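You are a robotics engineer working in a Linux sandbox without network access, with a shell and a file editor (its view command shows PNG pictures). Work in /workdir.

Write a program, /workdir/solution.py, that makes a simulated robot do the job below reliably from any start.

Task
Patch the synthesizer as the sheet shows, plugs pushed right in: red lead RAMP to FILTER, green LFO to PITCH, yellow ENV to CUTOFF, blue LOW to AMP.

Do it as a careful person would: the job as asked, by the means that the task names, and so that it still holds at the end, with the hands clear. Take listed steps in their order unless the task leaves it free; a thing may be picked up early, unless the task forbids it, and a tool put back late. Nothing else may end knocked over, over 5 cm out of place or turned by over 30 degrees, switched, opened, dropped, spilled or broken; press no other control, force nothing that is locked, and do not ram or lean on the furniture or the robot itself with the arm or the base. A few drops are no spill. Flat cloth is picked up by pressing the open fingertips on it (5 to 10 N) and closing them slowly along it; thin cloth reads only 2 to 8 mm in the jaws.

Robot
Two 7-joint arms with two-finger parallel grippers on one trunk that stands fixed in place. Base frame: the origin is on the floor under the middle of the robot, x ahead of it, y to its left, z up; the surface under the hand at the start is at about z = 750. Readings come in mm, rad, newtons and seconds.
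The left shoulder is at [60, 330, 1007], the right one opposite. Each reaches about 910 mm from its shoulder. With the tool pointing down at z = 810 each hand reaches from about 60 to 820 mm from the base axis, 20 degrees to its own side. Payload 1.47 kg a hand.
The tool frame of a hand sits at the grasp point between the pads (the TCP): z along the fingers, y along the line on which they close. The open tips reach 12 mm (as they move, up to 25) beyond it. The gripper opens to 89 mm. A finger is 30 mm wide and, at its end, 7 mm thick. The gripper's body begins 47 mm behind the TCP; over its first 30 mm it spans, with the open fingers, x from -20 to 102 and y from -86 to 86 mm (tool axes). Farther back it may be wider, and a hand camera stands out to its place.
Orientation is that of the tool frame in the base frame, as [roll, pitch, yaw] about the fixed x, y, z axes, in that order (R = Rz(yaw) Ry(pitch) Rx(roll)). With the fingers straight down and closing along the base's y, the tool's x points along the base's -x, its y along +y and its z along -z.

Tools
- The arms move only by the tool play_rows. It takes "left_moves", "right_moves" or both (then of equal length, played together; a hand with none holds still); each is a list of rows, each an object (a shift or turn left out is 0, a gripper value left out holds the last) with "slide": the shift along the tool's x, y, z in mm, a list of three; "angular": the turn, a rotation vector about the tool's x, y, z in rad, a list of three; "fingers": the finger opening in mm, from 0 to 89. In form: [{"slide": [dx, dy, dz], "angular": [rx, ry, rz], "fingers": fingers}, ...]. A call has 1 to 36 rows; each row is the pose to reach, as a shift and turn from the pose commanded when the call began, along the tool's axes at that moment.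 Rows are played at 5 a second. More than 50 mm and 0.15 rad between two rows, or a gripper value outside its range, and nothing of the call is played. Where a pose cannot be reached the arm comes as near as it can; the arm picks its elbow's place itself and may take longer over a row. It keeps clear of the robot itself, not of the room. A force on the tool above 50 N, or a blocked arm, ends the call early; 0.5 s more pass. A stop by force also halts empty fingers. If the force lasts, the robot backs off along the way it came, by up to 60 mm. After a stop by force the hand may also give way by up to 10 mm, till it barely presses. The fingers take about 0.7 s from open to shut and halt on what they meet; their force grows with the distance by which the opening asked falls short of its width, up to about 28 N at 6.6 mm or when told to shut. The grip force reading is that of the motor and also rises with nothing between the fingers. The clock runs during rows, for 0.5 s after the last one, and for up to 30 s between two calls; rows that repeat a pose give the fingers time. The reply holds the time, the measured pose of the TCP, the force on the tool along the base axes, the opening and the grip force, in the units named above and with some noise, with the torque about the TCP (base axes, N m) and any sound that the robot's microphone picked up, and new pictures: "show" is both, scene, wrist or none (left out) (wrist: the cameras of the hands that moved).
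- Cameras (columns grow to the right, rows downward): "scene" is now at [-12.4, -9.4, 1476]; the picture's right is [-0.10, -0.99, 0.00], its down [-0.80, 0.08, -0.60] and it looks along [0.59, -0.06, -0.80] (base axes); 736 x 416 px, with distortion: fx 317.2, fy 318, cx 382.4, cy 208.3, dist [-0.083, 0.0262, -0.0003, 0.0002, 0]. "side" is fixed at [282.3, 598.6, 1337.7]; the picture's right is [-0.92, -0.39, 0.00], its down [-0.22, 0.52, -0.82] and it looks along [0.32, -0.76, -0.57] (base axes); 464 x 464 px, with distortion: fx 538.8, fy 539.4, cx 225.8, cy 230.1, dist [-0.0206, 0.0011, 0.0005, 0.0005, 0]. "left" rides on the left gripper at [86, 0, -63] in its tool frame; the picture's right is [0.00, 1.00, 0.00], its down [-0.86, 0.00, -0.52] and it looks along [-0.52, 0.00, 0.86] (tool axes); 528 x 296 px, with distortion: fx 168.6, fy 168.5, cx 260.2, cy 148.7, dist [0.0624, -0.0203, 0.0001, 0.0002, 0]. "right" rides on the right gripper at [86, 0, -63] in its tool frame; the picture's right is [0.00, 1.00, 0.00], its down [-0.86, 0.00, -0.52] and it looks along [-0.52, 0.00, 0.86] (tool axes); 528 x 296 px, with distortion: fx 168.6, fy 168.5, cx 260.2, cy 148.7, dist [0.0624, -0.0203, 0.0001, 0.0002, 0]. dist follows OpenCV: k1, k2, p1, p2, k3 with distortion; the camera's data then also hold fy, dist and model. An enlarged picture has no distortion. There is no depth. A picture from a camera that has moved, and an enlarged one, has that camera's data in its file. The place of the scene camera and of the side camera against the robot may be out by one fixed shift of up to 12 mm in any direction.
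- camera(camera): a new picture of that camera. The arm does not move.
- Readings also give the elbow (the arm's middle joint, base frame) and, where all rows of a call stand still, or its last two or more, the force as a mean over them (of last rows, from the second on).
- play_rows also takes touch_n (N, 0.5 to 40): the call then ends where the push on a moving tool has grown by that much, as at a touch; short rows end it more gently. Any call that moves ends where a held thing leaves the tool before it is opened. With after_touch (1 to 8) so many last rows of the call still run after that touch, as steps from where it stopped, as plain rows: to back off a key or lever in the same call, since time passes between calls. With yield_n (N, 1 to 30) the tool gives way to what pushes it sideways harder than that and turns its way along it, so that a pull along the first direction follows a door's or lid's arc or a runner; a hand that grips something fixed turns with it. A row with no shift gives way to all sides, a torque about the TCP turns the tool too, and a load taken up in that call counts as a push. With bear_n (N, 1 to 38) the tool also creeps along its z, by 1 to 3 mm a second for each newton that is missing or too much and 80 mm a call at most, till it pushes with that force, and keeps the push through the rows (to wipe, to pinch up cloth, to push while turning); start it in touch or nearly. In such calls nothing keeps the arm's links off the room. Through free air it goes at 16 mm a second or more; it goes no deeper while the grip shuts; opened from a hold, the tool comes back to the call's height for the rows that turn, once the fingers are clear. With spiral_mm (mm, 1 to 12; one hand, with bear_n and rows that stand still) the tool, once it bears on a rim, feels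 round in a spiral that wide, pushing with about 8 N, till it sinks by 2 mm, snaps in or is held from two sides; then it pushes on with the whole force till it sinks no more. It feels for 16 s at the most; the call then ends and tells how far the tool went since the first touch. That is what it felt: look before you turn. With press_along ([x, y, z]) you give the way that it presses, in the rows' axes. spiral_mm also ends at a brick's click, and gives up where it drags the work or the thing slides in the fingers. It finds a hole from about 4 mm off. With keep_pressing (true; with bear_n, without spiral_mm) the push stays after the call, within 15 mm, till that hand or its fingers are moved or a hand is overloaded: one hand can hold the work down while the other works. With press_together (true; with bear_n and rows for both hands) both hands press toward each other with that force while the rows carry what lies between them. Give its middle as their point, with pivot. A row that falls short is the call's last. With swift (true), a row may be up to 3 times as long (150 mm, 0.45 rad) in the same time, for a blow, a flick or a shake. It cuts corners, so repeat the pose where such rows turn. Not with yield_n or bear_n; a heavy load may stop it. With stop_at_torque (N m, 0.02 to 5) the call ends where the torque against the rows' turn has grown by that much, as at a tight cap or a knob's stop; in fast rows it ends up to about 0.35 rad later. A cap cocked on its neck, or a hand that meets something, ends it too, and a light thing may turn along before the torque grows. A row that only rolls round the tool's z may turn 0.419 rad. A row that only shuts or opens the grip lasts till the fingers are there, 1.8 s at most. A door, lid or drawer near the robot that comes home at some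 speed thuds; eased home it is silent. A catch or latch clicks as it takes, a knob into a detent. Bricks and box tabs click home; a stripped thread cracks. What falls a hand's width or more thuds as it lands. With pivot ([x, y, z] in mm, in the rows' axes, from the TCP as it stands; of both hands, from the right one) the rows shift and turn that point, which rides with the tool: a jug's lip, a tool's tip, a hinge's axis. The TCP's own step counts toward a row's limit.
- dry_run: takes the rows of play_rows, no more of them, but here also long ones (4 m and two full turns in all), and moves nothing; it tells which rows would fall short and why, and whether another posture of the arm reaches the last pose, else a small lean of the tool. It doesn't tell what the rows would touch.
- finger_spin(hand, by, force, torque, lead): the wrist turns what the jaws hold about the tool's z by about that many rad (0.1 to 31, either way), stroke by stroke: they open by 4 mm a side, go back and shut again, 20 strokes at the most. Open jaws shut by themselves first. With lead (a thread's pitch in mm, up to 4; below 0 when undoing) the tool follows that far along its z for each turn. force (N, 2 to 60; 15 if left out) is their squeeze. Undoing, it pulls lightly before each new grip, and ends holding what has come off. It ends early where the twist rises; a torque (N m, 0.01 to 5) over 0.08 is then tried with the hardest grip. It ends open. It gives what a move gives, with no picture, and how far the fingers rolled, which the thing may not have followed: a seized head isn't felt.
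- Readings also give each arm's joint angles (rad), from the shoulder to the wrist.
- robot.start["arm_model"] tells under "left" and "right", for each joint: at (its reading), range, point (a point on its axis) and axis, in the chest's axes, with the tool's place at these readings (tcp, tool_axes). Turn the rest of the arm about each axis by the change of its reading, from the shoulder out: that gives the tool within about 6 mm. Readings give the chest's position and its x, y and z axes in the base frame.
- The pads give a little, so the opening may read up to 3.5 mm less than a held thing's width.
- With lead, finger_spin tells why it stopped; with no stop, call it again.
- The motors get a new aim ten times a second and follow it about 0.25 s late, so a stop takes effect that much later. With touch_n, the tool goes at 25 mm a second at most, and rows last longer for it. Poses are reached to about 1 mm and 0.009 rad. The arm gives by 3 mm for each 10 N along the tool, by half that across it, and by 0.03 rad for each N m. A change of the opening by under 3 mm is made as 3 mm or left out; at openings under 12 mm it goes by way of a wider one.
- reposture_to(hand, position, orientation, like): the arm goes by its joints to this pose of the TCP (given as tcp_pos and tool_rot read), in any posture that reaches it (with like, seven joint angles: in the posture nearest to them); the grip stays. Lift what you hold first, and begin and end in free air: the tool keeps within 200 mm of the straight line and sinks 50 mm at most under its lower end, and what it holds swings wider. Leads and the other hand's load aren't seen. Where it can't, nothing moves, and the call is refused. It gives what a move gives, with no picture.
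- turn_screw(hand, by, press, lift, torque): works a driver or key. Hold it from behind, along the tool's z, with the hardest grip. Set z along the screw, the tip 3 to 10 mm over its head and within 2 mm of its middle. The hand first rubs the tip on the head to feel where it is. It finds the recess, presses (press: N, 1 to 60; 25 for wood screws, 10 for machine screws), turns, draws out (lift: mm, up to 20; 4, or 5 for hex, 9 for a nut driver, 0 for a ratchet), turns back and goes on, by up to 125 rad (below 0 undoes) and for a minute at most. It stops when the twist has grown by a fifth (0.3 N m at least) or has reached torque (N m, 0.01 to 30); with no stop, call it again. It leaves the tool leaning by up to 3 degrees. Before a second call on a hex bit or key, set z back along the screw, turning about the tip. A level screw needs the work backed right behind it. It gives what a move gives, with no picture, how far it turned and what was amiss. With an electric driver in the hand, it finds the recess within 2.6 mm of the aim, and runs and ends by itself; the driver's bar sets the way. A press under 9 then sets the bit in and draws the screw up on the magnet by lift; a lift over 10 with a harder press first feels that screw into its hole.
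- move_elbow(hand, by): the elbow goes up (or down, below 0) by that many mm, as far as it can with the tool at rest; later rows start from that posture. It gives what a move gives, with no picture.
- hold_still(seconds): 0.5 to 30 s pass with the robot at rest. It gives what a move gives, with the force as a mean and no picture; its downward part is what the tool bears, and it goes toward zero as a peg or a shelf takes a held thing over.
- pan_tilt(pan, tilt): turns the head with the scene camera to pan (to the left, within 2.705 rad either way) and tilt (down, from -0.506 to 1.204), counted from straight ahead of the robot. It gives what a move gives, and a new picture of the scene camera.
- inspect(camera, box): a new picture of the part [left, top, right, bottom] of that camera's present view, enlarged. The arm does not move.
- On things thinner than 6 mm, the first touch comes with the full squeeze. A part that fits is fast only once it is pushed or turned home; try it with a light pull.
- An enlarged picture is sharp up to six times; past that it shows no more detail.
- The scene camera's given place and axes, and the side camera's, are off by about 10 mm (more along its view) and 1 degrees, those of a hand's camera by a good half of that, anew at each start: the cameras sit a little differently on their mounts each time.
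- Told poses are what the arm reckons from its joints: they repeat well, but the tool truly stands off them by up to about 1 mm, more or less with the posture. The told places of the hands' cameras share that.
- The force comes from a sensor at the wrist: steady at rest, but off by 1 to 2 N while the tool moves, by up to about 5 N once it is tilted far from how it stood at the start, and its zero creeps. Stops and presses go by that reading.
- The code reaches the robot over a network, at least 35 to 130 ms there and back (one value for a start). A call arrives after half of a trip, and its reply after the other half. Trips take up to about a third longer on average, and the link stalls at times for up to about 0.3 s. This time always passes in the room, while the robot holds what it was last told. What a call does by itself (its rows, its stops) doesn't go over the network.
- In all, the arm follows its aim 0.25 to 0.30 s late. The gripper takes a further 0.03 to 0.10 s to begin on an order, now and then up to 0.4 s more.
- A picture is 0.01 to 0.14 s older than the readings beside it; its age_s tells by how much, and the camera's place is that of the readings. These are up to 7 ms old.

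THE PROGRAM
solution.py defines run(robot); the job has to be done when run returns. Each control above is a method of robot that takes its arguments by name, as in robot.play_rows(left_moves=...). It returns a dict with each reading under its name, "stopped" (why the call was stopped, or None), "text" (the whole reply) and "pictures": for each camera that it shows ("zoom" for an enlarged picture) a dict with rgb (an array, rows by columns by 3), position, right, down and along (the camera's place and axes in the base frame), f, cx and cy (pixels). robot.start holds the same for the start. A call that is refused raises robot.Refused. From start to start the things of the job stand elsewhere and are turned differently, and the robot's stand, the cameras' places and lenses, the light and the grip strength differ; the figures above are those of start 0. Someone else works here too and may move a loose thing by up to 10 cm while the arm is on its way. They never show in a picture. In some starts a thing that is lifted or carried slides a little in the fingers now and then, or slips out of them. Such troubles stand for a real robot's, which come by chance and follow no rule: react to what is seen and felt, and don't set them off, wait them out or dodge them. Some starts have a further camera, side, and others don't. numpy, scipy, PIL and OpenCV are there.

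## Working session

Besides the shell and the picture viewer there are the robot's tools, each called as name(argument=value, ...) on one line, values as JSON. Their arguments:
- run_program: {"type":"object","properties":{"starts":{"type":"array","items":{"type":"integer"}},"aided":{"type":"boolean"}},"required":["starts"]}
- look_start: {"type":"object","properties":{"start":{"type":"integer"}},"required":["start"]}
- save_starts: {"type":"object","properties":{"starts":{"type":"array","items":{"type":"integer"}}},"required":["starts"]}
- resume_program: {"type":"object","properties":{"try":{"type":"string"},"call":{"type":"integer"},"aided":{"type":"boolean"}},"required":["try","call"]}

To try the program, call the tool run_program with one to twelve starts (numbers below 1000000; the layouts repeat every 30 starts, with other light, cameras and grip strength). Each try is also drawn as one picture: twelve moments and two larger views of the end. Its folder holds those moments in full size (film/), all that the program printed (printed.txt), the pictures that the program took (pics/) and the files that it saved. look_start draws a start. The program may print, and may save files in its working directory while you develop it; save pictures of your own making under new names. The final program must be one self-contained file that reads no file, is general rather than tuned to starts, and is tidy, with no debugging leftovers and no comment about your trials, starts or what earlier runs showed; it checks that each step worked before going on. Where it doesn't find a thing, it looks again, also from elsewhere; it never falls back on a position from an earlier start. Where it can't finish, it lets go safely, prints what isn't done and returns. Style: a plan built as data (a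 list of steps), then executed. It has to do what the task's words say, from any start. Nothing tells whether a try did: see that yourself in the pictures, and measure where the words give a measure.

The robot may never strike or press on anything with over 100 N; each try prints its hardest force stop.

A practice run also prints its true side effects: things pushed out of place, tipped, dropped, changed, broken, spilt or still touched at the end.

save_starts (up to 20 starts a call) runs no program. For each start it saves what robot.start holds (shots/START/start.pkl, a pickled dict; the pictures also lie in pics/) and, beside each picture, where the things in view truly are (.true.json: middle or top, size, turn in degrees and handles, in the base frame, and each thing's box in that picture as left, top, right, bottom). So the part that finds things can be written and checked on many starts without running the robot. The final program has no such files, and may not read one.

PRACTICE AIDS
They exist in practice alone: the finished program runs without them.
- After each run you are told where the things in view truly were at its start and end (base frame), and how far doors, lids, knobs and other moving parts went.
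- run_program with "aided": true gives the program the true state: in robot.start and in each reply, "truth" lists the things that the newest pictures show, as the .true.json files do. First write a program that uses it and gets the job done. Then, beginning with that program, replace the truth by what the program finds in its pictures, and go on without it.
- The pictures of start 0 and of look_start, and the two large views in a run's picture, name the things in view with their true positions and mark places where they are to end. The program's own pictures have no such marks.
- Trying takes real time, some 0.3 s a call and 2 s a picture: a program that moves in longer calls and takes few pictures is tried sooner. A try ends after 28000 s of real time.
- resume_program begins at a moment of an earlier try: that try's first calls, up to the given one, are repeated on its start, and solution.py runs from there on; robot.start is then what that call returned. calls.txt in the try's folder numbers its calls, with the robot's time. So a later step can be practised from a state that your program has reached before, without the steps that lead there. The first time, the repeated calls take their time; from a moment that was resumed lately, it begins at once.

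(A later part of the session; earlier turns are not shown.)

```bash
cd /workdir; cat src/g_job.py
```

```text
# ---------------------------------------------------------------- ways to hold a plug

Move = namedtuple("Move", "colour jack partner tied")  # partner: the lead's other jack; tied: its plug is in
Grip = namedtuple("Grip", "lean start roll opening depth")
Grasp = namedtuple("Grasp", "cost hand plug grip direct")  # direct: the plug can be pushed in from this grip

PAD_START = 5.0  # from the plug's shoulder to the pads
# Leans in degrees, with their costs. A plug held by one end of its barrel can only be put elsewhere.
LEANS = {9: 0.0, 15: 0.2, 3: 0.5, 21: 0.8, -12: 1.0, -25: 2.0, 180: 1.0, 195: 1.5}
HOLDS = [(lean, PAD_START, cost) for lean, cost in LEANS.items()] + list(product((0, 180), (-20.0, 17.0), (3.0,)))
RELEASE = 24.0   # the opening that lets go of a seated plug
HANG = 1210.0    # the height of the hand at which a lead hangs free
DETOUR = 7.0     # the cost of putting a plug down to take it anew
HOVER = 95.0     # the height over its seat from which a plug is aimed
FIRM = 28.0      # the force that pushes a plug home
TETHER = 320.0   # how far a held plug's boot may go from that of the seated one


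def held_with(grip):
    return plug_in_hand(grip.lean, grip.depth, grip.start)


def grip_pose(grip, plug):
    level = np.cross(plug.tail, UP) * np.sign(np.cos(grip.lean))
    return pose_for(held_with(grip), plug, turn(plug.tail * grip.roll) @ level)


def grip_chain(grip, plug):
    """Two poses from which the hand's camera sees a plug from either side, and the pose that grips it."""
    pos, rot = grip_pose(grip, plug)
    return [(pos + rot @ [0, aside, -125], rot) for aside in (35, -35)] + [(pos, rot)]


def grips_for(plug, boxes, floor):
    """For each hold the grip that stands clearest of the things around a plug, with its cost."""
    for lean, start, cost in HOLDS:
        ways = []
        for roll, opening, depth in product((0, 10, -10), (28, 20), (6.0, 3.5)):
            grip = Grip(lean * DEG, start, roll * DEG, opening, depth)
            pos, rot = grip_pose(grip, plug)
            points = placed(hull(opening), pos + np.outer((0, 20, 50), UP), rot)
            gap = gaps(points, boxes).min()
            if gap > 0.5 and points[..., 2].min() > floor:
                ways.append((abs(roll) / 10 + (28 - opening) / 10 + (6 - depth) / 2 + max(7 - gap, 0) / 2, grip))
        if ways:
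            yield min(ways)[0] + cost, min(ways)[1]


def forward(rot):
    """The level direction in which the fingers point."""
    return unit(rot[:, 2] * [1, 1, 0])


def way_out(rot):
    """The shift that takes the open fingers off a seated plug."""
    return 12 * UP - 32 * forward(rot)


def loop_side(move):
    """The azimuth on the panel toward which a lead's loop should fall: to the back, or else to the left."""
    side = np.cross(UP, JACKS[move.jack] - JACKS[move.partner])
    return azimuth_of(side * np.sign(side @ [1, 0.3, 0]))


def measure_plug(silhouettes, guesses, bench):
    """The loose plug that several views show near the first of the guesses that has one."""
    def fitted(guess):
        fit, _ = fit_plug(silhouettes, guess, lying_on(underside(guess), 10.0, 0.4))
        for level in (bench.panel.table, bench.panel.z):
            if level - 8 < underside(fit) < level + 4:
                fit, _ = fit_plug(silhouettes, fit, lying_on(level, 0.2, 0.2))
        return fit

    for first in map(fitted, guesses):
        plug = max(first, fitted(end_for_end(first)), key=lambda fit: sum(s.likeness(fit) for s in silhouettes))
        seated = any(dist(middle(plug), middle(bench.socket(jack))) < 2 * RADIUS for jack in bench.seated)
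        if not seated and sum(silhouette.likeness(plug) > LIKE_A_PLUG for silhouette in silhouettes) >= 2:
            return plug
    raise Trouble("the hand's camera does not show the plug where it was seen")


def measure_held(silhouette, plug, across):
    """The plug that the hand's camera shows between the pads, near the one expected; they close along `across`."""
    def doubts(fit):
        shift = middle(fit) - middle(plug)
        return [shift @ across, fit.tail @ across / 0.03, *(shift / 3), *((fit.tail - plug.tail) / 0.3)]
    return fit_plug([silhouette], plug, doubts)[0]


# ---------------------------------------------------------------- the job

class Job:
    """The robot at its bench, and the things it can do there.

    misses holds the places and hands of grasps that failed, refusals the jacks and finger directions of
    pushes that failed, laid the far ends laid out so far, and blocked the jacks that a cord may lie on.
    """

    WHOLE_TABLE = around(np.array([560.0, 0.0, 780.0]), 300, 520)
    # Looks at the panel for a hand's camera: azimuths (as for the left hand), tilts, and the distance.
    STATIONS = [((-75, -60, -45), (70, 60), 250), ((-90, -60, -30), (5, 15, 25), 210), ((45, 30, 15), (60, 50), 230)]

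    def __init__(self, robot):
        self.link, self.scene, self.pans = Link(robot), None, cycle((0.0, -0.25, 0.25))
        self.hands = [Hand(self.link, side) for side in SIDES]
        right = self.hands[1]
        self.bench = Bench(wall=min(right.read("elbow")[1] - 72, right.arm.point[1, 1] - 135))
        self.ready, self.misses, self.refusals, self.laid, self.blocked = False, [], [], [], set()

    def other(self, hand):
        return self.hands[hand is self.hands[0]]

    def boxes(self, hand):
        """All that this hand has to keep clear of."""
        return self.bench.obstacles() + self.other(hand).boxes()

    def among_loops(self, pos, rot):
        """A cost for poses in which a hand may hook the loop of a seated lead."""
        return np.maximum(-gaps(placed(Hand.COARSE, pos, rot), self.bench.loops()).min(1), 0) / 12

    def go(self, hand, chains, costs=None, extra=None):
        """Take a hand to the first pose of the best chain of poses, and give that chain's index."""
        costs = np.zeros(len(chains)) if costs is None else costs
        return hand.travel(chains, costs, self.boxes(hand), extra or self.among_loops)

    def park(self, hand):
        """Take an empty hand up and aside, out of the scene camera's view of the table."""
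        place = np.array([340.0, hand.sign * 345.0, 1130.0])
        if dist(hand.pose[0], place) > 20:
            self.rise(hand)
            self.go(hand, [[(place, tool_axes(0, 0))]])

    def rise(self, hand):
        """Take a hand up above the table and the leads' loops; if it hooks one, draw it out and go on."""
        height = TABLE_Z + (CASE_HEIGHT + LOOP + 30 if self.bench.seated else 200)
        for _ in range(3):
            pos = hand.pose[0]
            if pos[2] > height - 10 or not hand.shift((height - pos[2]) * UP, touch=GENTLE):
                return
            hand.shift(-25 * UP, touch=GENTLE)
            hand.shift(-50 * hand.pose[1][:, 2], touch=GENTLE)

    # ---- looking

    def find_panel(self):
        """Search the whole table for the panel; give a view of the table and one of the panel."""
        panel, wide = self.bench.panel, self.scene.look(self.WHOLE_TABLE)
        pose = panel.search(wide, np.array([580.0, 0.0, 0.0]), 330, 40 * DEG)
        if pose is None:
            raise Trouble("the synthesizer is not in view")
        close = self.scene.look(panel.outline(35, pose))
        sighting = panel.sight(close, pose[:3], 60)
        if sighting is None:
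            raise Trouble("the synthesizer's jacks are not in view")
        panel.pose = sighting[0]
        return wide, close

    def views_around(self, hand):
        """Views of the panel from several sides, by a hand's camera."""
        panel = self.bench.panel
        for azimuths, tilts, distance in self.STATIONS:
            ways = list(product(enumerate(azimuths), enumerate(tilts)))
            axes = [tool_axes(panel.yaw + hand.sign * azimuth * DEG, tilt * DEG) for (_, azimuth), (_, tilt) in ways]
            self.go(hand, [[hand.camera.aim(panel.to_base([-20, 0, 0]), distance, rot)] for rot in axes],
                    [(i + j) / 2 for (i, _), (j, _) in ways])
            yield hand.camera.look(panel.outline(25))
        self.park(hand)

    def calibrate(self):
        """Look at the panel from all sides, and fit the cameras' mountings to its known pattern."""
        bench = self.bench
        panel = bench.panel = Panel()
        picture = self.link.call("pan_tilt", pan=next(self.pans), tilt=0.9)["pictures"]["scene"]
        self.scene = Camera(self.link, "scene", picture)
        wide, close = self.find_panel()
        bench.wall = panel.pose[1] - WALL_AWAY
        bench.find_leads(wide)
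        seen = [(close, panel.sight(close, panel.pose, 15))]
        views = [view for hand in self.hands for view in self.views_around(hand)]
        poses = [sighting[0] for view in views if (sighting := panel.sight(view, panel.pose, 90))]
        panel.pose = np.median(poses or [panel.pose], 0)
        seen += [(view, panel.sight(view, panel.pose, 25)) for view in views]
        for stage in range(3):
            if stage:
                seen = [(view, panel.sight(view, panel.pose, 15)) for view, _ in seen]
            sightings = [(view, *sighting[1:]) for view, sighting in seen if sighting]
            counts = Counter(view.camera for view, _, _ in sightings)
            if not counts[self.scene] or min(counts[hand.camera] for hand in self.hands) < 2:
                raise Trouble("the panel was seen too seldom to calibrate the cameras")
            if panel.calibrate(sightings) > panel.TOLERANCE:
                raise Trouble("the views of the panel do not agree")
            if stage == 1:
                panel.learn(sightings)
        bench.edge, bench.wall = panel.pose[:2] - (EDGE_AWAY, WALL_AWAY)
        self.ready = True

    def survey(self):
        """See where the synthesizer and the leads are and which plugs are in. If that fails, calibrate anew."""
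        bench, self.ready = self.bench, False
        wide, close = self.find_panel()
        bench.check_seated(close)
        bench.find_leads(wide)
        self.ready = True

    def take_stock(self):
        """Open the hands, take them clear and look at the table."""
        for hand in self.hands:
            self.set_down(hand, hand.pose[0] * [1, 1, 0] + TABLE_Z * UP, hand.pose[1])
            if not 18 < hand.read("opening") < 40:
                hand.grip(30)
            self.park(hand)
        if self.ready:
            self.survey()

    def look_down(self, target, height, size):
        """Look straight down at a place with the hand that gets there best; give that hand and the view."""
        def effort(hand):
            chains = [[pose] for pose in hand.camera.above(target, height)]
            return hand.efforts(chains, self.boxes(hand)).min() - hand.sign * self.bench.panel.to_panel(target)[1] / 100

        hand = min(self.hands, key=effort)
        self.park(self.other(hand))
        poses = hand.camera.above(target, height)
        self.go(hand, [[pose] for pose in poses])
        return hand, hand.camera.look(around(target, size))

    def seek(self, colour):
        """Look round the synthesizer from above for a loose plug; give the likeliest."""
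        bench, spotted = self.bench, []
        for x, y in ((-60, 0), (60, 190), (60, -190), (-220, 190), (-220, -190)):
            target = bench.panel.to_base([x, y, -CASE_HEIGHT])
            hand, view = self.look_down(target, 400, 190)
            spotted += [(likeness, plug) for likeness, plug in bench.spot(Silhouette(view, colour, target))
                        if dist(plug.shoulder, target) < 260]
            if any(likeness > LIKE_A_PLUG for likeness, _ in spotted):
                break
        self.park(hand)
        if not spotted:
            raise Trouble(f"no loose {colour} plug is to be seen")
        return max(spotted, key=lambda item: item[0])[1]

    # ---- planning

    def seats(self, held, move):
        """Poses that seat a held plug and leave the fingers a way out: their costs, and chains that lead to them.

        A lead's loop falls ahead of the hand that brings its second plug, and should not cover a jack still needed.
        """
        bench, costs, chains = self.bench, [], []
        case, things = bench.case() + bench.furniture(), bench.things(bench.socket(move.jack))
        things += plug_boxes(bench.socket(move.partner)) * move.tied
        loop_weight = (3 if move.tied else 0.5) * (move.colour != PATCH[-1][0])
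        for azimuth in np.arange(-105, 106, 7.5) * DEG:
            pos, rot = pose_for(held, bench.socket(move.jack), heading(bench.panel.yaw + azimuth - np.pi / 2))
            points = placed(hull(RELEASE), pos + np.outer((0, 0.5, 1), way_out(rot)), rot)
            gap = min(gaps(points, things).min(), 3 * gaps(points, case).min())
            if gap > 2:
                refused = sum(jack == move.jack and way @ forward(rot) > 0.9 for jack, way in self.refusals)
                astray = max(abs(azimuth - loop_side(move)) - 40 * DEG, 0)
                costs.append(max(12 - gap, 0) / 4 + loop_weight * astray + min(refused, 2))
                chains.append([(pos + HOVER * UP, rot), (pos, rot)])
        return np.array(costs), chains

    def seat_cost(self, hand, lean, move):
        """The cost of going on to the jack with a plug held at this lean; DETOUR at the most."""
        costs, chains = self.seats(plug_in_hand(lean, 6.0, PAD_START), move)
        return min([DETOUR, *(costs + hand.efforts(chains, self.bench.obstacles()))])

    def missed(self, plug):
        """The hands that have failed to take this plug."""
        return [hand for place, hand in self.misses if dist(place, middle(plug)) < 18]

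    def best_grasp(self, hands, plugs, move):
        """The best way for one of the hands to take one of the plugs, straight to the jack if it can; or None.

        A lead that may run under the synthesizer is left to the hand on its side, so that the other can help.
        """
        bench, ways = self.bench, []
        for plug in plugs:
            pads = spine(plug, (5, 20, 35))[:, None] + np.outer((-12, 0, 12), unit(np.cross(plug.tail, UP)))
            cost = 6 * bench.crowding(pads.reshape(-1, 3), move.colour, 14) + 2 * len(self.missed(plug))
            floor, boxes = min(bench.panel.table, underside(plug)) + 0.3, bench.case() + bench.things(plug)
            ways += [(cost + more, plug, grip) for more, grip in grips_for(plug, boxes, floor)]
        grasps = []
        for hand in hands:
            efforts = hand.efforts([grip_chain(grip, plug) for _, plug, grip in ways], self.boxes(hand))
            seat_cost = lru_cache(None)(lambda lean: self.seat_cost(hand, lean, move))
            for (cost, plug, grip), effort in zip(ways, efforts):
                if effort < np.inf:
                    across = not move.tied and hand.sign * bench.panel.to_panel(plug.shoulder)[1] < -20
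                    onward = seat_cost(grip.lean) if grip.start == PAD_START else DETOUR
                    cost += effort + onward + 3 * across + 2 * (hand in self.missed(plug))
< truncated lines 295-481 >
... one's lead came free."""
        helper = self.other(hand)
        outward, (pos, rot) = self.hold_case(helper, end), helper.pose
        try:
            for _ in range(3):
                helper.shift(12 * UP, step=2.0)
                if not self.raise_lead(hand, GENTLE):
                    return True
            return False
        finally:
            helper.slide(pos - 3 * UP, rot, step=2.0)
            helper.grip(30)
            helper.shift(15 * outward)
            self.park(helper)

    def lift(self, hand, move):
        """Lift the held plug, and with it a lead that has no end in a jack; tell whether that needed no hard pull.

        A hard pull may drag the synthesizer, so it is left till gentle ones have failed at both plugs.
        """
        taken_at = hand.pose
        try:
            if move.tied:
                toward = unit(self.bench.boot(move.partner) - hand.pose[0])
                caught = hand.shift(100 * UP + 20 * toward, step=12.0, touch=GENTLE)
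            else:
                caught = (self.raise_lead(hand, GENTLE)
                          and not any(self.tip_case(hand, end) for end in (CASE_FRONT, CASE_BACK)))
            if caught and (move.tied or len(self.misses) < 4 or self.raise_lead(hand, 3 * GENTLE)):
                raise Trouble("the cord is caught")
        except Trouble:
            self.set_down(hand, *taken_at)
            raise
        return not caught

    # ---- carrying

    def tether(self, hand, move):
        """A cost for poses that would pull on the lead's other end, or turn the held plug's boot down."""
        ends = [(spine(end, [-PIN - 20])[0], CORD - 30) for end in self.bench.loose[move.colour][:1]]
        if move.tied:
            ends = [(self.bench.boot(move.partner), TETHER)]

        def cost(pos, rot):
            boot, tail = placed(spine(hand.held, [BARREL + BOOT]), pos, rot)[:, 0], rot @ hand.held.tail
            pull = sum(np.maximum(dist(boot, end) - length, 0) for end, length in ends)
            return pull / 8 + 3 * np.maximum(-tail[:, 2] - 0.2, 0)
        return cost

    def hanging_from(self, hand):
        """A cost for poses from which the hanging lead would drag on the table or sweep over the synthesizer."""
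        top = LOOP if self.bench.seated else 25
        zones = self.bench.things() + [self.bench.panel.box((-110, -150, -60), (110, 150, top))]

        def cost(pos, rot):
            cord = placed(spine(hand.held, [90]), pos, rot) - np.outer((150, 280, 400), UP)
            return np.maximum(30 - gaps(cord, zones).min(1), 0) / 30 + np.maximum(HANG - 50 - pos[:, 2], 0) / 20
        return cost

    def across_cord(self, seats, end):
        """A cost for each seating pose in which the hand would stand over the cord that trails to this end."""
        angles = np.array([abs(wrap(azimuth_of(end - pos) - azimuth_of(-rot[:, 2]))) for _, (pos, rot) in seats])
        return np.maximum(75 * DEG - angles, 0) * 5

    def lay_out(self, hand, move):
        """Lay the hanging lead's far end on the free table, with its tail toward the jack."""
        bench, ways = self.bench, []
        bench.loose[move.colour] = []
        floor = bench.socket(move.jack).shoulder * [1, 1, 0] + UP * (bench.panel.table + RADIUS)
        bearings = np.arange(-54, 55, 9) * DEG
        ends = [Plug(floor - 205 * tail, tail) for tail in map(heading, bench.panel.yaw + bearings)]
        costs = self.lying_costs(ends, Move(move.colour, move.partner, move.jack, True)) + np.abs(bearings) / 2
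        for colour, earlier in self.laid:
            costs += [2 * (colour == move.colour and dist(end.shoulder, earlier) < 50) for end in ends]
        seat_costs, seats = self.seats(hand.held, move)
        seat_costs += hand.efforts(seats, self.boxes(hand))
        for cost, end in zip(costs, ends):
            onward, ahead = min([(2 * DETOUR, 0.0), *zip(seat_costs + self.across_cord(seats, end.shoulder),
                                                         (azimuth_of(rot[:, 2]) for _, (_, rot) in seats))])
            for part in (1.0, 0.5, 0.0) if cost < np.inf else ():
                tip = (spine(end, [-PIN - 10])[0] - 110 * heading(part * ahead)) * [1, 1, 0]
                chain = [(tip + along * end.tail + z * UP, tool_axes(part * ahead, 30 * DEG))
                         for along, z in ((-30, HANG - 20), (60, 1075), (160, 990))]
                ways.append((chain, cost + onward - part, end))
        if not ways:
            raise Trouble("there is no free place for the lead's far end")
        chains, costs, ends = zip(*sorted(ways, key=lambda way: way[1]))
        best = self.go(hand, chains, costs, self.hanging_from(hand))
        hand.play([{}] * 8)
        for pose in chains[best][1:]:
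            hand.slide(*pose, step=15.0)
        bench.loose[move.colour] = [ends[best]]
        self.laid.append((move.colour, ends[best].shoulder))

    def carry(self, hand, move):
        """Bring the held plug upright over its jack."""
        costs, chains = self.seats(hand.held, move)
        if not move.tied:
            costs = costs + self.across_cord(chains, self.bench.loose[move.colour][0].shoulder)
        self.go(hand, chains, costs, self.tether(hand, move))

    def set_down(self, hand, pos, rot):
        """Lower the held plug to about this pose, till it touches, and let go."""
        if hand.held is not None:
            if hand.pose[0][2] > pos[2] + 60:
                hand.slide(pos + 50 * UP, rot, step=12.0, touch=GENTLE)
            if not hand.slide(pos - 5 * UP, rot, step=3.0, touch=GENTLE):
                hand.shift((TABLE_Z - hand.pose[0][2]) * UP, step=3.0, touch=GENTLE)
            hand.shift(UP * 1.5)
            hand.grip(28)

    def put_down(self, hand, move):
        """Lay the held plug on the free table, where it is easy to take again, and let go."""
        if gaps(hand.pose[0], self.bench.loops()) < 0:
            hand.shift(-110 * hand.pose[1][:, 2], touch=GENTLE)
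        bench, now, boot = self.bench, hand.plug, self.bench.boot(move.partner)
        plugs = [Plug(bench.panel.to_base([x, y, RADIUS - CASE_HEIGHT]), heading(azimuth * DEG))
                 for x, y, azimuth in product(range(-290, -49, 40), range(-320, 321, 40), (-35, 0, 35))]
        plugs = [plug for plug in plugs if gaps(spine(plug, (0, 45, 90)), bench.case()).min() > 40
                 and (not move.tied or dist(spine(plug, [BARREL + BOOT])[0], boot) < TETHER - 70)]
        away = np.array([dist(plug.shoulder, now.shoulder) / 200 + dist(plug.tail, now.tail) / 2 for plug in plugs])
        for other in bench.loose[move.colour]:
            away += [abs(170 - dist(plug.shoulder, other.shoulder)) / 40 for plug in plugs]
        near = np.argsort(away)[:80]
        plugs = [plugs[i] for i in near]
        costs = np.minimum(away[near] + self.lying_costs(plugs, move), 50)
        poses = [pose_for(hand.held, plug, np.cross(plug.tail, UP) * np.sign(hand.held.tail[0])) for plug in plugs]
        best = self.go(hand, [[(pos + 110 * UP, rot), (pos, rot)] for pos, rot in poses], costs,
                       self.tether(hand, move))
        self.set_down(hand, *poses[best])

    # ---- pushing in

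    def sits_straight(self, hand, colour):
        """Whether the hand's camera shows the plug between the pads as it was taken."""
        plug = hand.plug
        silhouette = Silhouette(hand.camera.look(around(middle(plug), 25, 25, 25)), colour, plug.shoulder)
        seen, upside_down = (measure_held(silhouette, way, hand.pose[1][:, 1]) for way in (plug, end_for_end(plug)))
        least = max(0.3, silhouette.likeness(upside_down) - 0.25)
        return silhouette.likeness(seen) > least and seen.tail @ plug.tail > np.cos(15 * DEG)

    def aim(self, hand, move):
        """See how the plug sits between the pads and where the jack is; give the pose that seats the plug.

        After a failed try the synthesizer has just been surveyed anew, so a jack out of sight is then felt for.
        """
        place, (pos, rot) = self.bench.socket(move.jack).shoulder, hand.pose
        tried = move.jack in dict(self.refusals)
        self.refusals.append((move.jack, forward(rot)))
        if not self.sits_straight(hand, move.colour):
            raise Trouble(f"the {move.colour} plug has turned between the pads")
        for aside in (0, -7, 7):
            if aside:
                hand.slide(pos + aside * rot[:, 1], rot)
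            view = hand.camera.look(around(place, 55))
            if min(Silhouette(view, colour, place).depth(place[None])[0] for colour in COLOURS) < 12:
                self.blocked.add(move.jack)
            seen = self.bench.panel.see_jack(view, move.jack)
            if seen is not None:
                return pose_for(hand.held, Plug(seen, UP), rot[:, 1])
        if not (tried or move.jack in self.blocked):
            raise Trouble(f"the {move.jack} jack is not where it was")
        return pose_for(hand.held, Plug(place, UP), rot[:, 1])

    def find_hole(self, hand, pos, rot):
        """Feel the pin's tip into the jack, so lightly that the plug does not turn between the pads."""
        def inside():
            return hand.pose[0][2] - pos[2] < PIN - 7

        for aside in (0, 6, -6):
            start = pos + aside * forward(rot)
            hand.slide(start + (PIN + 5) * UP, rot, step=4.0, touch=GENTLE)
            hand.slide(start + 15 * UP, rot, step=0.8, touch=3.0)
            if inside() or hand.press(GENTLE, 7) or inside():
                return True
            hand.shift(6 * UP)
        return False

    def snaps(self, hand, pos):
        """Push the plug down firmly, feeling its way and then straight; tell whether it was heard to snap home."""
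        if hand.pose[0][2] > pos[2] + 14:
            hand.press(FIRM - 3, 5)
            if self.link.heard("snap"):
                return True
        hand.shift(min(pos[2] - 8 - hand.pose[0][2], -4) * UP, step=1.0, touch=FIRM)
        return self.link.heard("snap")

    def push_home(self, hand, pos, colour):
        """Push the plug right in. If it stops short, it may be askew or a cord under a finger: grip it anew, higher."""
        if self.snaps(hand, pos):
            return True
        if not 0 < hand.pose[0][2] - pos[2] < PIN - 9 or not self.sits_straight(hand, colour):
            return False
        plug, higher = hand.plug, hand.pose[0] + 7 * UP
        hand.grip(RELEASE - 4)
        hand.shift(15 * UP, step=5.0)
        hand.slide(higher, step=5.0)
        self.shut_on(hand, plug)
        return self.snaps(hand, pos + 7 * UP)

    def let_go(self, hand):
        """Open the fingers round a seated plug and draw them off it."""
        hand.grip(RELEASE)
        hand.shift(way_out(hand.pose[1]), step=8.0)
        hand.shift(3 * way_out(hand.pose[1]) + 60 * UP, touch=GENTLE)

    def insert(self, hand, move):
        """Put the held plug into the jack below it, and let go."""
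        bench, (pos, rot) = self.bench, self.aim(hand, move)
        bench.entered[move.jack] = move.colour
        try:
            free = not hand.slide(pos + (PIN + 12) * UP, rot, step=12.0, touch=1.5 * GENTLE)
            home = free and self.find_hole(hand, pos, rot) and self.push_home(hand, pos, move.colour)
        except Trouble:
            self.let_go(hand)
            raise
        if not home:
            hand.shift(40 * UP, step=4.0)
            hand.slide(pos + 110 * UP, rot)
            bench.vacate(move.jack)
            raise Trouble(f"the {move.colour} plug did not snap into {move.jack}")
        bench.seated[move.jack] = move.colour
        bench.home.add(move.jack)
        self.refusals.pop()
        self.blocked.discard(move.jack)
        self.let_go(hand)

    def take_lead(self, move):
        """Take hold of a lead; give the hand, the move that is now due, and whether the hand can go on to its jack.

        A plug that is in its jack but not right in comes out first. If no loose plug can be gripped,
        the lead is to be laid out anew, held by its seated plug or by its cord.
        """
        loose = self.bench.loose
        if move.jack in self.bench.seated:
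            return self.unplug(move), move, False
        if not (loose[move.colour] or move.tied):
            loose[move.colour] = [self.seek(move.colour)]
        grasp = self.best_grasp(self.hands, [plug for plug in loose[move.colour] if len(self.missed(plug)) < 2], move)
        if grasp is not None:
            return grasp.hand, move, self.pick_up(grasp, move)
        if not move.tied:
            return self.take_cord(move.colour), move, False
        move = Move(move.colour, move.partner, move.jack, False)
        return self.unplug(move), move, True

    def plug_in(self, colour, jack, partner):
        """Put a plug of a lead into a jack, or do what has to come first; its other plug belongs into partner."""
        if jack in self.blocked and jack not in self.bench.seated:
            return self.clear_jack(jack)
        hand, move, direct = self.take_lead(Move(colour, jack, partner, partner in self.bench.seated))
        try:
            gently = self.lift(hand, move)
            if not move.tied:
                self.lay_out(hand, move)
            self.misses.clear()
            if direct and gently:
                self.carry(hand, move)
                self.insert(hand, move)
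        finally:
            if hand.held is not None:
                self.put_down(hand, move)

    def is_in(self, colour, jack, partner):
        return jack in self.bench.home

    def is_calibrated(self):
        return self.ready


# ---------------------------------------------------------------- the plan

Step = namedtuple("Step", "text act is_done arguments")
ATTEMPTS = 12


def make_plan():
    """The leads in their order. The jack in the front row comes first: it leaves the far end well clear of the case."""
    plan = [Step("calibrate the cameras on the synthesizer's panel", Job.calibrate, Job.is_calibrated, ())]
    for colour, back, front in PATCH:
        plan += [Step(f"push a {colour} plug into {jack}", Job.plug_in, Job.is_in, (colour, jack, partner))
                 for jack, partner in ((front, back), (back, front))]
    return plan


def run(robot):
    """Carry out the first step that is not done, till all are; a step that fails is tried again."""
    job, plan, attempts = Job(robot), make_plan(), Counter()
    todo = plan
    while todo and attempts[todo[0]] <= ATTEMPTS:
        try:
            job.take_stock()
            todo = [step for step in plan if not step.is_done(job, *step.arguments)]
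            if todo and attempts[todo[0]] < ATTEMPTS:
                todo[0].act(job, *todo[0].arguments)
        except (Trouble, ValueError, IndexError, cv2.error) as trouble:
            print(f"{todo[0].text}: {trouble}")
        attempts.update(todo[:1])
    print("Not done: " + "; ".join(step.text for step in todo) if todo else "The synthesizer is patched.")
```

```bash
cd /workdir; cat src/y_exp.py; cat src/z_dev.py
```

```text
import os as _os, re as _re, random as _random
_m = _re.search(r'start(\d+)', _os.getcwd())
VARIANT = int(_os.environ.get('V', -1))
if VARIANT < 0: VARIANT = (int(_m[1]) // 30) % 3 if _m else _random.SystemRandom().randrange(3)
WAYS = [[(110, 0)], [(110, 140), (110, 0)], [(100, 140), (100, -5), (-35, -5)]]
_carry0 = Job.carry
def _carry(self, hand, move):
    if not (move.tied and len(self.bench.seated) > 1):
        return _carry0(self, hand, move)
    costs, seats = self.seats(hand.held, move)
    chains, total = [], []
    for cost, (hover, seat) in zip(costs, seats):
        pos, rot = hover
        for part, more in ((1, 0), (0.6, 2), (0, 6)):
            chains.append([(pos + lift * UP - min(back, part * back) * forward(rot), rot) for back, lift in WAYS[VARIANT]] + [hover, seat])
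            total.append(cost + more)
    tether = self.tether(hand, move)
    best = self.go(hand, chains, total, lambda pos, rot: tether(pos, rot) + self.among_loops(pos, rot))
    print(f'way {VARIANT} {best % 3} {_os.getcwd()}')
    for pose in chains[best][1:-1]:
        _film(self)
        hand.slide(*pose, step=12.0)
    _film(self)
def _film(j):
    if j.scene: j.scene.look(around(j.bench.panel.to_base([-20, 0, 90]), 110, 200))
Job.carry = _carry
_plan0 = make_plan
def make_plan(): return _plan0()[:5]


# ---- development hooks
import pickle as _pickle, time as _time, traceback as _tb
np.set_printoptions(precision=1, suppress=True, linewidth=220)
_S = dict(n=0, out=None, calls=None, views=[], job=None, tag='', truth=[])
def _say(*a):
    if _S['out'] is None: _S['out'] = open('out.txt', 'w')
    j = _S['job']; print(f"[{_S['n']} {j.link.now['time'] if j else 0:.0f}]", *a, file=_S['out'], flush=True)
_call = Link.call
def _logged(self, name, **k):
    if _S['calls'] is None: _S['calls'] = open('calls.log', 'w')
    _S['n'] += 1
    try: r = _call(self, name, **k)
    except Refusal as e:
        _S['n'] -= 1; _say('REFUSED', str(e)[:160]); raise
    h = k.get('hand') or ('left' if 'left_moves' in k else 'right' if 'right_moves' in k else None)
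    if 'truth' in r and r.get('pictures'): _S['truth'] = r['truth']
    line = f"{_S['n']} {r.get('time')} {_S['tag']} {name} "
    if h: line += f"{h[0]} {r[h+'_tcp_pos']} F{r[h+'_wrist_force']} op {r[h+'_opening']} {r[h+'_grasp_force']} q{np.round(r[h+'_joint angles'],1)} {({a:b for a,b in k.items() if a in ('touch_n','bear_n')}) or ''} {r.get('heard') or ''} {(r['stopped'] or '')[:110]} {[v for a,v in r.items() if 'since the' in a] or ''}"
    print(line, file=_S['calls'], flush=True)
    if h and (r.get('heard') or k.get('touch_n', 0) > 20 or (r['stopped'] and 'as much as was asked' not in r['stopped'] and 'bear_n' not in k)): _say('  *', line[len(str(_S['n'])):].replace('stopped in row', 'row')[:260])
    return r
Link.call = _logged
_look = Camera.look
def _looked(self, points=None):
    v = _look(self, points); j = _S['job']; v.n = _S['n']
    _S['views'].append(dict(n=_S['n'], tag=_S['tag'], cam=self.name, fix=self.fix.copy(), truth=_S['truth'], pose=self.hand.pose if self.hand else None,
                            held=tuple(self.hand.held) if self.hand and self.hand.held else None, panel=(j.bench.panel.pose, j.bench.panel.z)))
    _pickle.dump(_S['views'], open('views.pkl', 'wb')); return v
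Camera.look = _looked
def _err(plug, colour):
    ts = [t for t in _S['truth'] if t['name'] == colour + ' plug']
    if not ts: return ''
    c = plug.shoulder + 6.5 * plug.tail; t = min(ts, key=lambda t: dist(t['centre'], c)); a = heading((t['yaw'] - 90) * DEG)
    d = c - t['centre']
    if t['tilt'] < 30: return f"err {d} tilt {t['tilt']}/{np.arccos(plug.tail[2])/DEG:.0f}"
    return f"err along/across/z {np.array([d@a, d@np.cross(UP,a), d[2]])} yaw {wrap(azimuth_of(plug.tail)-azimuth_of(a))/DEG:.0f} slope {90-t['tilt']}/{np.arcsin(plug.tail[2])/DEG:.0f}"
def _hook(owner, name, after=None, before=None):
    f = getattr(owner, name)
    def g(j, *a, **k):
        tag = _S['tag']; _S['tag'] = name
        if owner is Job: _S['job'] = j
        try:
            if before: before(j, *a)
            r = f(j, *a, **k)
            if after: after(j, r, *a)
            return r
        finally: _S['tag'] = tag
    setattr(owner, name, g)
def _snap(j, *a):
    if DEV_PICS: j.scene.look(around(j.bench.panel.to_base([-80, 0, 60]), 200, 380)); _say('  pic', _S['tag'])
def _perr(j):
    t = [t for t in _S['truth'] if t['name'] == 'patch synthesizer']; p = j.bench.panel
    return f"perr {p.to_base([1,0,0])[:2]-t[0]['centre'][:2]} {p.yaw/DEG-t[0]['yaw']-90:.1f}" if t else ''
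def _surveyed(j, r):
    b = j.bench
    if _S.get('last') != _S['n']: _say('survey', b.panel.pose * [1, 1, 57.3], len(b.seated), ' '.join(f'{c[0]}{p.shoulder[0]:.0f},{p.shoulder[1]:.0f},{azimuth_of(p.tail)/DEG:.0f}' for c, ps in b.loose.items() for p in ps))
    _S['last'] = _S['n']
_hook(Job, 'take_stock'); _hook(Job, 'survey', _surveyed)
_hook(Job, 'calibrate', lambda j, r: _say('calibrated', j.bench.panel.pose * [1, 1, 57.3], round(j.bench.panel.z, 1), [c.fix * [1, 1, 1, 57, 57, 57] for c in [j.scene] + [h.camera for h in j.hands]]))
_hook(Panel, 'calibrate', lambda p, r, s: _say('  cal', round(r, 2), [len(x[1]) for x in s]))
_hook(Job, 'plug_in', before=lambda j, *a: (_say('== ', *a), _S.update(colour=a[0])))
_hook(Job, 'pick_up'); _hook(Job, 'lift'); _hook(Job, 'unplug', lambda j, h, m: _say('  UNPLUGGED', h.side)); _hook(Job, 'seek', lambda j, r, c: _say('  sought', r.shoulder, _err(r, c))); _hook(Job, 'pinch', lambda j, h, *a: _say('  pinch', a[0], a[2], h and (h.side, h.pose[0], h.width))); _hook(Job, 'clear_jack'); _hook(Job, 'push_home'); _hook(Job, 'find_hole', lambda j, r, h, p, R: _say('  hole', r, (h.pose[0] - p) @ np.array([forward(R), np.cross(UP, forward(R)), UP]).T)); _hook(Job, 'aim', lambda j, r, h, m: _say('  hold', _err(h.plug, m.colour), 'CORD' if m.jack in j.blocked else ''))
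_hook(Job, 'best_grasp', lambda j, g, *a: _say('  no grasp') if g is None else _say(f"  grasp {g.hand.side} lean {g.grip.lean/DEG:.0f} {(round(g.grip.roll/DEG, 0), *g.grip[3:], *([g.grip.start] if g.grip.start != PAD_START else []))} cost {g.cost:.1f} {'' if g.direct else 'RELOC'}", g.plug.shoulder, g.plug.tail * 10, _err(g.plug, a[2].colour)))
_hook(Job, 'close_on', lambda j, r, h, p, g: _say('  shut', h.read('opening'), h.read('grasp_force'), _err(p, _S['colour']), 'dz', (middle(h.plug) - middle(p))))
_hook(Panel, 'see_jack', lambda p, r, v, jack: v.camera.hand and _say('  jack', None if r is None else r - p.to_base(JACKS[jack])))
_hook(Job, 'raise_lead', lambda j, r, h, f: _say('  raised', f, 'CAUGHT' if r else '', h.pose[0]))
_hook(Job, 'tip_case', lambda j, r, h, e: _say('  case lifted', r, e))
_hook(Job, 'lay_out', lambda j, r, *a: _say('  laid', j.bench.loose[a[1].colour][0].shoulder))
_hook(Job, 'carry', lambda j, r, h, *a: (_say('  carried az', round((azimuth_of(h.pose[1][:, 2]) - j.bench.panel.yaw) / DEG), h.joints),))
_mh = measure_held
def measure_held(s, p, a):
    r = _mh(s, p, a)
    if p.tail[2] > 0: _say('  swivel', round(np.arccos(min(r.tail @ p.tail, 1)) / DEG), round(s.likeness(r), 2))
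    return r
_hook(Job, 'put_down', lambda j, r, h, *a: _say('  put down', h.pose[0]))
_hook(Job, 'insert', lambda j, r, *a: _say('  inserted'))
_print = print
def print(*a, **k):
    if 'file' not in k:
        _say('!!', *a); e = __import__('sys').exc_info()[1]
        if e is not None and not isinstance(e, Trouble): _say('TRACE', _tb.format_exc()[-700:].replace('\n', ' / '))
    _print(*a, **k)
DEV_PICS = True
```

```bash
cd /workdir; sed -n 290,485p src/g_job.py
```

```text
            for (cost, plug, grip), effort in zip(ways, efforts):
                if effort < np.inf:
                    across = not move.tied and hand.sign * bench.panel.to_panel(plug.shoulder)[1] < -20
                    onward = seat_cost(grip.lean) if grip.start == PAD_START else DETOUR
                    cost += effort + onward + 3 * across + 2 * (hand in self.missed(plug))
                    grasps.append(Grasp(cost, hand, plug, grip, onward < DETOUR))
        return min(grasps, key=lambda grasp: grasp.cost, default=None)

    def lying_costs(self, plugs, move):
        """How poor each of these places on the table is for a plug that is to be taken up for this move."""
        bench, grip = self.bench, Grip(12 * DEG, PAD_START, 0.0, 28, 6.0)
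        chains = [grip_chain(grip, plug) for plug in plugs]
        costs = np.min([hand.efforts(chains, bench.obstacles()) + self.seat_cost(hand, grip.lean, move)
                        for hand in self.hands], 0)
        for i, plug in enumerate(plugs):
            line = spine(plug, np.linspace(-PIN, 90, 7))
            edge = min(line[:, :2].min(0) - (bench.edge, bench.wall + 120))
            gap = gaps(line, bench.case()).min()
            costs[i] += 5 * bench.crowding(line, move.colour, 50) + max(30 - edge, 0) / 20 + max(80 - gap, 0) / 15
            costs[i] += np.inf if edge < 0 or gap < 10 else 0
        return costs

    # ---- taking hold

    def pick_up(self, grasp, move):
        """Look closely at a loose plug and take it; tell whether the hand can go on to the jack."""
        bench, colour = self.bench, move.colour
        hand, seen = grasp.hand, grasp.plug
        self.misses.append((middle(seen), hand))
        chain = grip_chain(grasp.grip, seen)
        self.go(hand, [chain])

        def look(plug, size):
            return Silhouette(hand.camera.look(around(middle(plug), size)), colour, plug.shoulder)

        silhouettes = [look(seen, 60)]
        hand.slide(*chain[1])
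        silhouettes.append(look(seen, 60))
        spotted = [(dist(middle(plug), middle(seen)), plug) for silhouette in silhouettes
                   for likeness, plug in spot_plugs(silhouette, lambda _: underside(seen)) if likeness > LIKE_A_PLUG]
        guesses = [plug for _, plug in sorted(spotted + [(25.0, seen)], key=lambda item: item[0])]
        plug = measure_plug(silhouettes, guesses, bench)
        others = [other for other in bench.loose[colour] if other is not seen]
        bench.loose[colour] = others + [plug]
        grasp = self.best_grasp([hand], [plug], move)
        if grasp is None:
            raise Trouble(f"there is no room for the fingers round the {colour} plug")
        pos, rot = grip_pose(grasp.grip, plug)
        if np.linalg.norm(turn_between(hand.pose[1], rot)) > 0.5:
            self.go(hand, [[(pos + 120 * UP, rot), (pos, rot)]])
        hand.slide(pos + 100 * UP, rot)
        hand.grip(grasp.grip.opening)
        hand.feel_to(pos + 35 * UP, rot)
        self.close_on(hand, measure_plug(silhouettes + [look(plug, 45)], [plug], bench), grasp.grip)
        bench.loose[colour] = others
        return grasp.direct

    def close_on(self, hand, plug, grip):
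        """Lower the open fingers round a plug, feeling for what it lies on, and shut them."""
        pos, rot = grip_pose(grip, plug)
        hand.feel_to(pos + 12 * UP, rot)
        clearance = placed(hull(grip.opening), pos, rot)[:, 2].min() - underside(plug)
        if hand.slide(pos - UP * (clearance + 2.5) * (clearance < 2.5), rot, step=1.5, touch=GENTLE):
            early = hand.pose[0][2] - (pos[2] - clearance)
            if early > 3.5:
                raise Trouble("a finger came down on something beside the plug")
            plug = Plug(plug.shoulder + UP * early, plug.tail)
            hand.shift(UP * 1.0)
        self.shut_on(hand, plug)

    def shut_on(self, hand, plug):
        opening = hand.grip(0)
        if abs(opening - 2 * RADIUS) > 2.5:
            raise Trouble(f"the fingers shut to {opening:.1f} mm, which is not a plug's barrel")
        hand.take(plug)

    def unplug(self, move):
        """Pull a plug out of its jack and bring it before the synthesizer; give the hand."""
        bench, plug = self.bench, self.bench.socket(move.jack)
        front = -heading(bench.panel.yaw)
        costs, seats = self.seats(plug_in_hand(9 * DEG, 6.0, PAD_START), move)
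        costs = costs + self.across_cord(seats, plug.shoulder + 200 * front)
        chains = [[(pos + way_out(rot) + lift * UP, rot) for lift in (110, 0)] + [(pos, rot)]
                  for _, (pos, rot) in seats]
        hand = min(self.hands, key=lambda hand: min([np.inf, *(costs + hand.efforts(chains, self.boxes(hand)))]))
        _, beside, seat = chains[self.go(hand, chains, costs)]
        self.refusals.append((move.jack, forward(seat[1])))
        hand.grip(RELEASE)
        hand.feel_to(*beside)
        was_home = move.jack in bench.home
        try:
            hand.feel_to(*seat)
            self.shut_on(hand, plug)
            hand.shift(42 * UP, step=2.0, touch=FIRM)
            if was_home and not self.link.heard("pop"):
                self.snaps(hand, seat[0])
                raise Trouble(f"the plug does not come out of {move.jack}")
        except Trouble:
            if not was_home:
                bench.vacate(move.jack)
            self.let_go(hand)
            raise
        self.refusals.pop()
        bench.vacate(move.jack)
        hand.shift(90 * UP + 80 * front, step=12.0, touch=GENTLE)
        return hand

    def take_cord(self, colour):
        """Take a lead by its cord, near a plug that cannot be gripped; give the hand."""
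        plug = min(self.bench.loose[colour], key=lambda plug: len(self.missed(plug)))
        away = 65 + 20 * len(self.missed(plug))
        self.misses.append((middle(plug), None))
        hand = self.pinch(middle(plug), [colour], away, 90)
        if hand is None:
            raise Trouble(f"there is no way to take hold of the {colour} lead")
        return hand

    def pinch(self, target, colours, away, slack):
        """Pinch a cord of one of these colours, about `away` from the target; give the hand, or None if none is there.

        The hand then counts as holding a plug that lies at the target, in line with the cord.
        """
        bench, ways = self.bench, []
        hand, view = self.look_down(target, 240, away + 60)
        points = {colour: Silhouette(view, colour, target).spread(target[2]) for colour in COLOURS}
        coloured, boxes = np.vstack(list(points.values())), bench.case() + bench.things()
        for point, along in (strand for colour in colours for strand in strands(points[colour])):
            along = along * np.copysign(1, along @ (point - target))
            plug = Plug(point - along * (dist(point, target) + BARREL / 2), along)
            pos, off = point * [1, 1, 0] + UP * (bench.floor(point) + PAD_END + 8), abs(dist(point, target) - away)
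            for rot in (tool_axes(azimuth_of(along) + back, 0) for back in (0, np.pi) if off < slack):
                x, y, _ = np.abs((coloured - point) @ rot).T
                crowded = ((x < PAD_HALF + 3) & (y > 6) & (y < RELEASE / 2 + 10)).sum() > 10
                gap = gaps(placed(hull(RELEASE), pos + np.outer((0, 20, 50), UP), rot), boxes).min()
                if gap > 0.5:
                    ways.append((off / 15 + 4 * crowded + max(6 - gap, 0) / 2, pos, rot, plug))
        if not ways:
            return None
        costs, places, axes, plugs = zip(*sorted(ways, key=lambda way: way[0])[:40])
        best = self.go(hand, [[(pos + 120 * UP, rot), (pos, rot)] for pos, rot in zip(places, axes)], costs)
        hand.grip(RELEASE)
        hand.feel_to(places[best], axes[best])
        hand.shift(-12 * UP, step=1.0, touch=GENTLE)
        hand.shift(0.7 * UP)
        if not 1.5 < hand.grip(0) < 2 * RADIUS + 2:
            raise Trouble("the fingers missed the cord")
        hand.take(plugs[best])
        return hand

    def clear_jack(self, jack):
        """If a cord lies across a jack, lift it and let it fall to the back."""
        self.blocked.remove(jack)
        hand = self.pinch(self.bench.socket(jack).shoulder, set(self.bench.seated.values()), 0, 14)
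        if hand is not None:
            hand.shift(120 * UP, step=6.0, touch=GENTLE)
            hand.shift(110 * heading(self.bench.panel.yaw), step=6.0, touch=GENTLE)
            hand.grip(30)
            hand.shift(80 * UP, touch=GENTLE)

    # ---- freeing a lead

    def raise_lead(self, hand, force):
        """Lift the held plug till its lead hangs, turning about the shoulder; tell whether the cord caught."""
        while hand.pose[0][2] < HANG - 10:
            pos, rot = hand.pose
            if pos[2] < TABLE_Z + 140:
                goal = pos * [1, 1, 0] + UP * (TABLE_Z + 150), rot
            else:
                arm = pos - hand.arm.point[1]
                angle = min(HANG - pos[2], 110) / np.hypot(*arm[:2])
                swing = turn(unit(np.cross(arm, UP)) * angle)
                goal = pos - arm + swing @ arm, swing @ rot
            if hand.slide(*goal, step=12.0, touch=force):
                hand.shift(-15 * UP)
                return True
            if hand.pose[0][2] < pos[2] + 5:
                break
        return False

    def hold_case(self, hand, end):
        """Take the synthesizer's cheek on this hand's side by its front or back end."""
        panel = self.bench.panel
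        rot, outward = tool_axes(panel.yaw + np.pi, 0), np.sign(end) * heading(panel.yaw)
        pos = panel.to_base([end, hand.sign * CHEEK_Y, -14]) + 25 * outward
        self.go(hand, [[(pos + 110 * UP, rot), (pos, rot)]])
        hand.feel_to(pos, rot)
        if not hand.slide(pos - 18 * outward, rot, step=1.5, touch=2.0) or not 7 < hand.grip(0) < 14:
            raise Trouble("the hand found no hold on the synthesizer's cheek")
        return outward

    def tip_case(self, hand, end):
        """Tip the synthesizer's front or back up with the other hand; tell whether this one's lead came free."""
        helper = self.other(hand)
        outward, (pos, rot) = self.hold_case(helper, end), helper.pose
        try:
            for _ in range(3):
```

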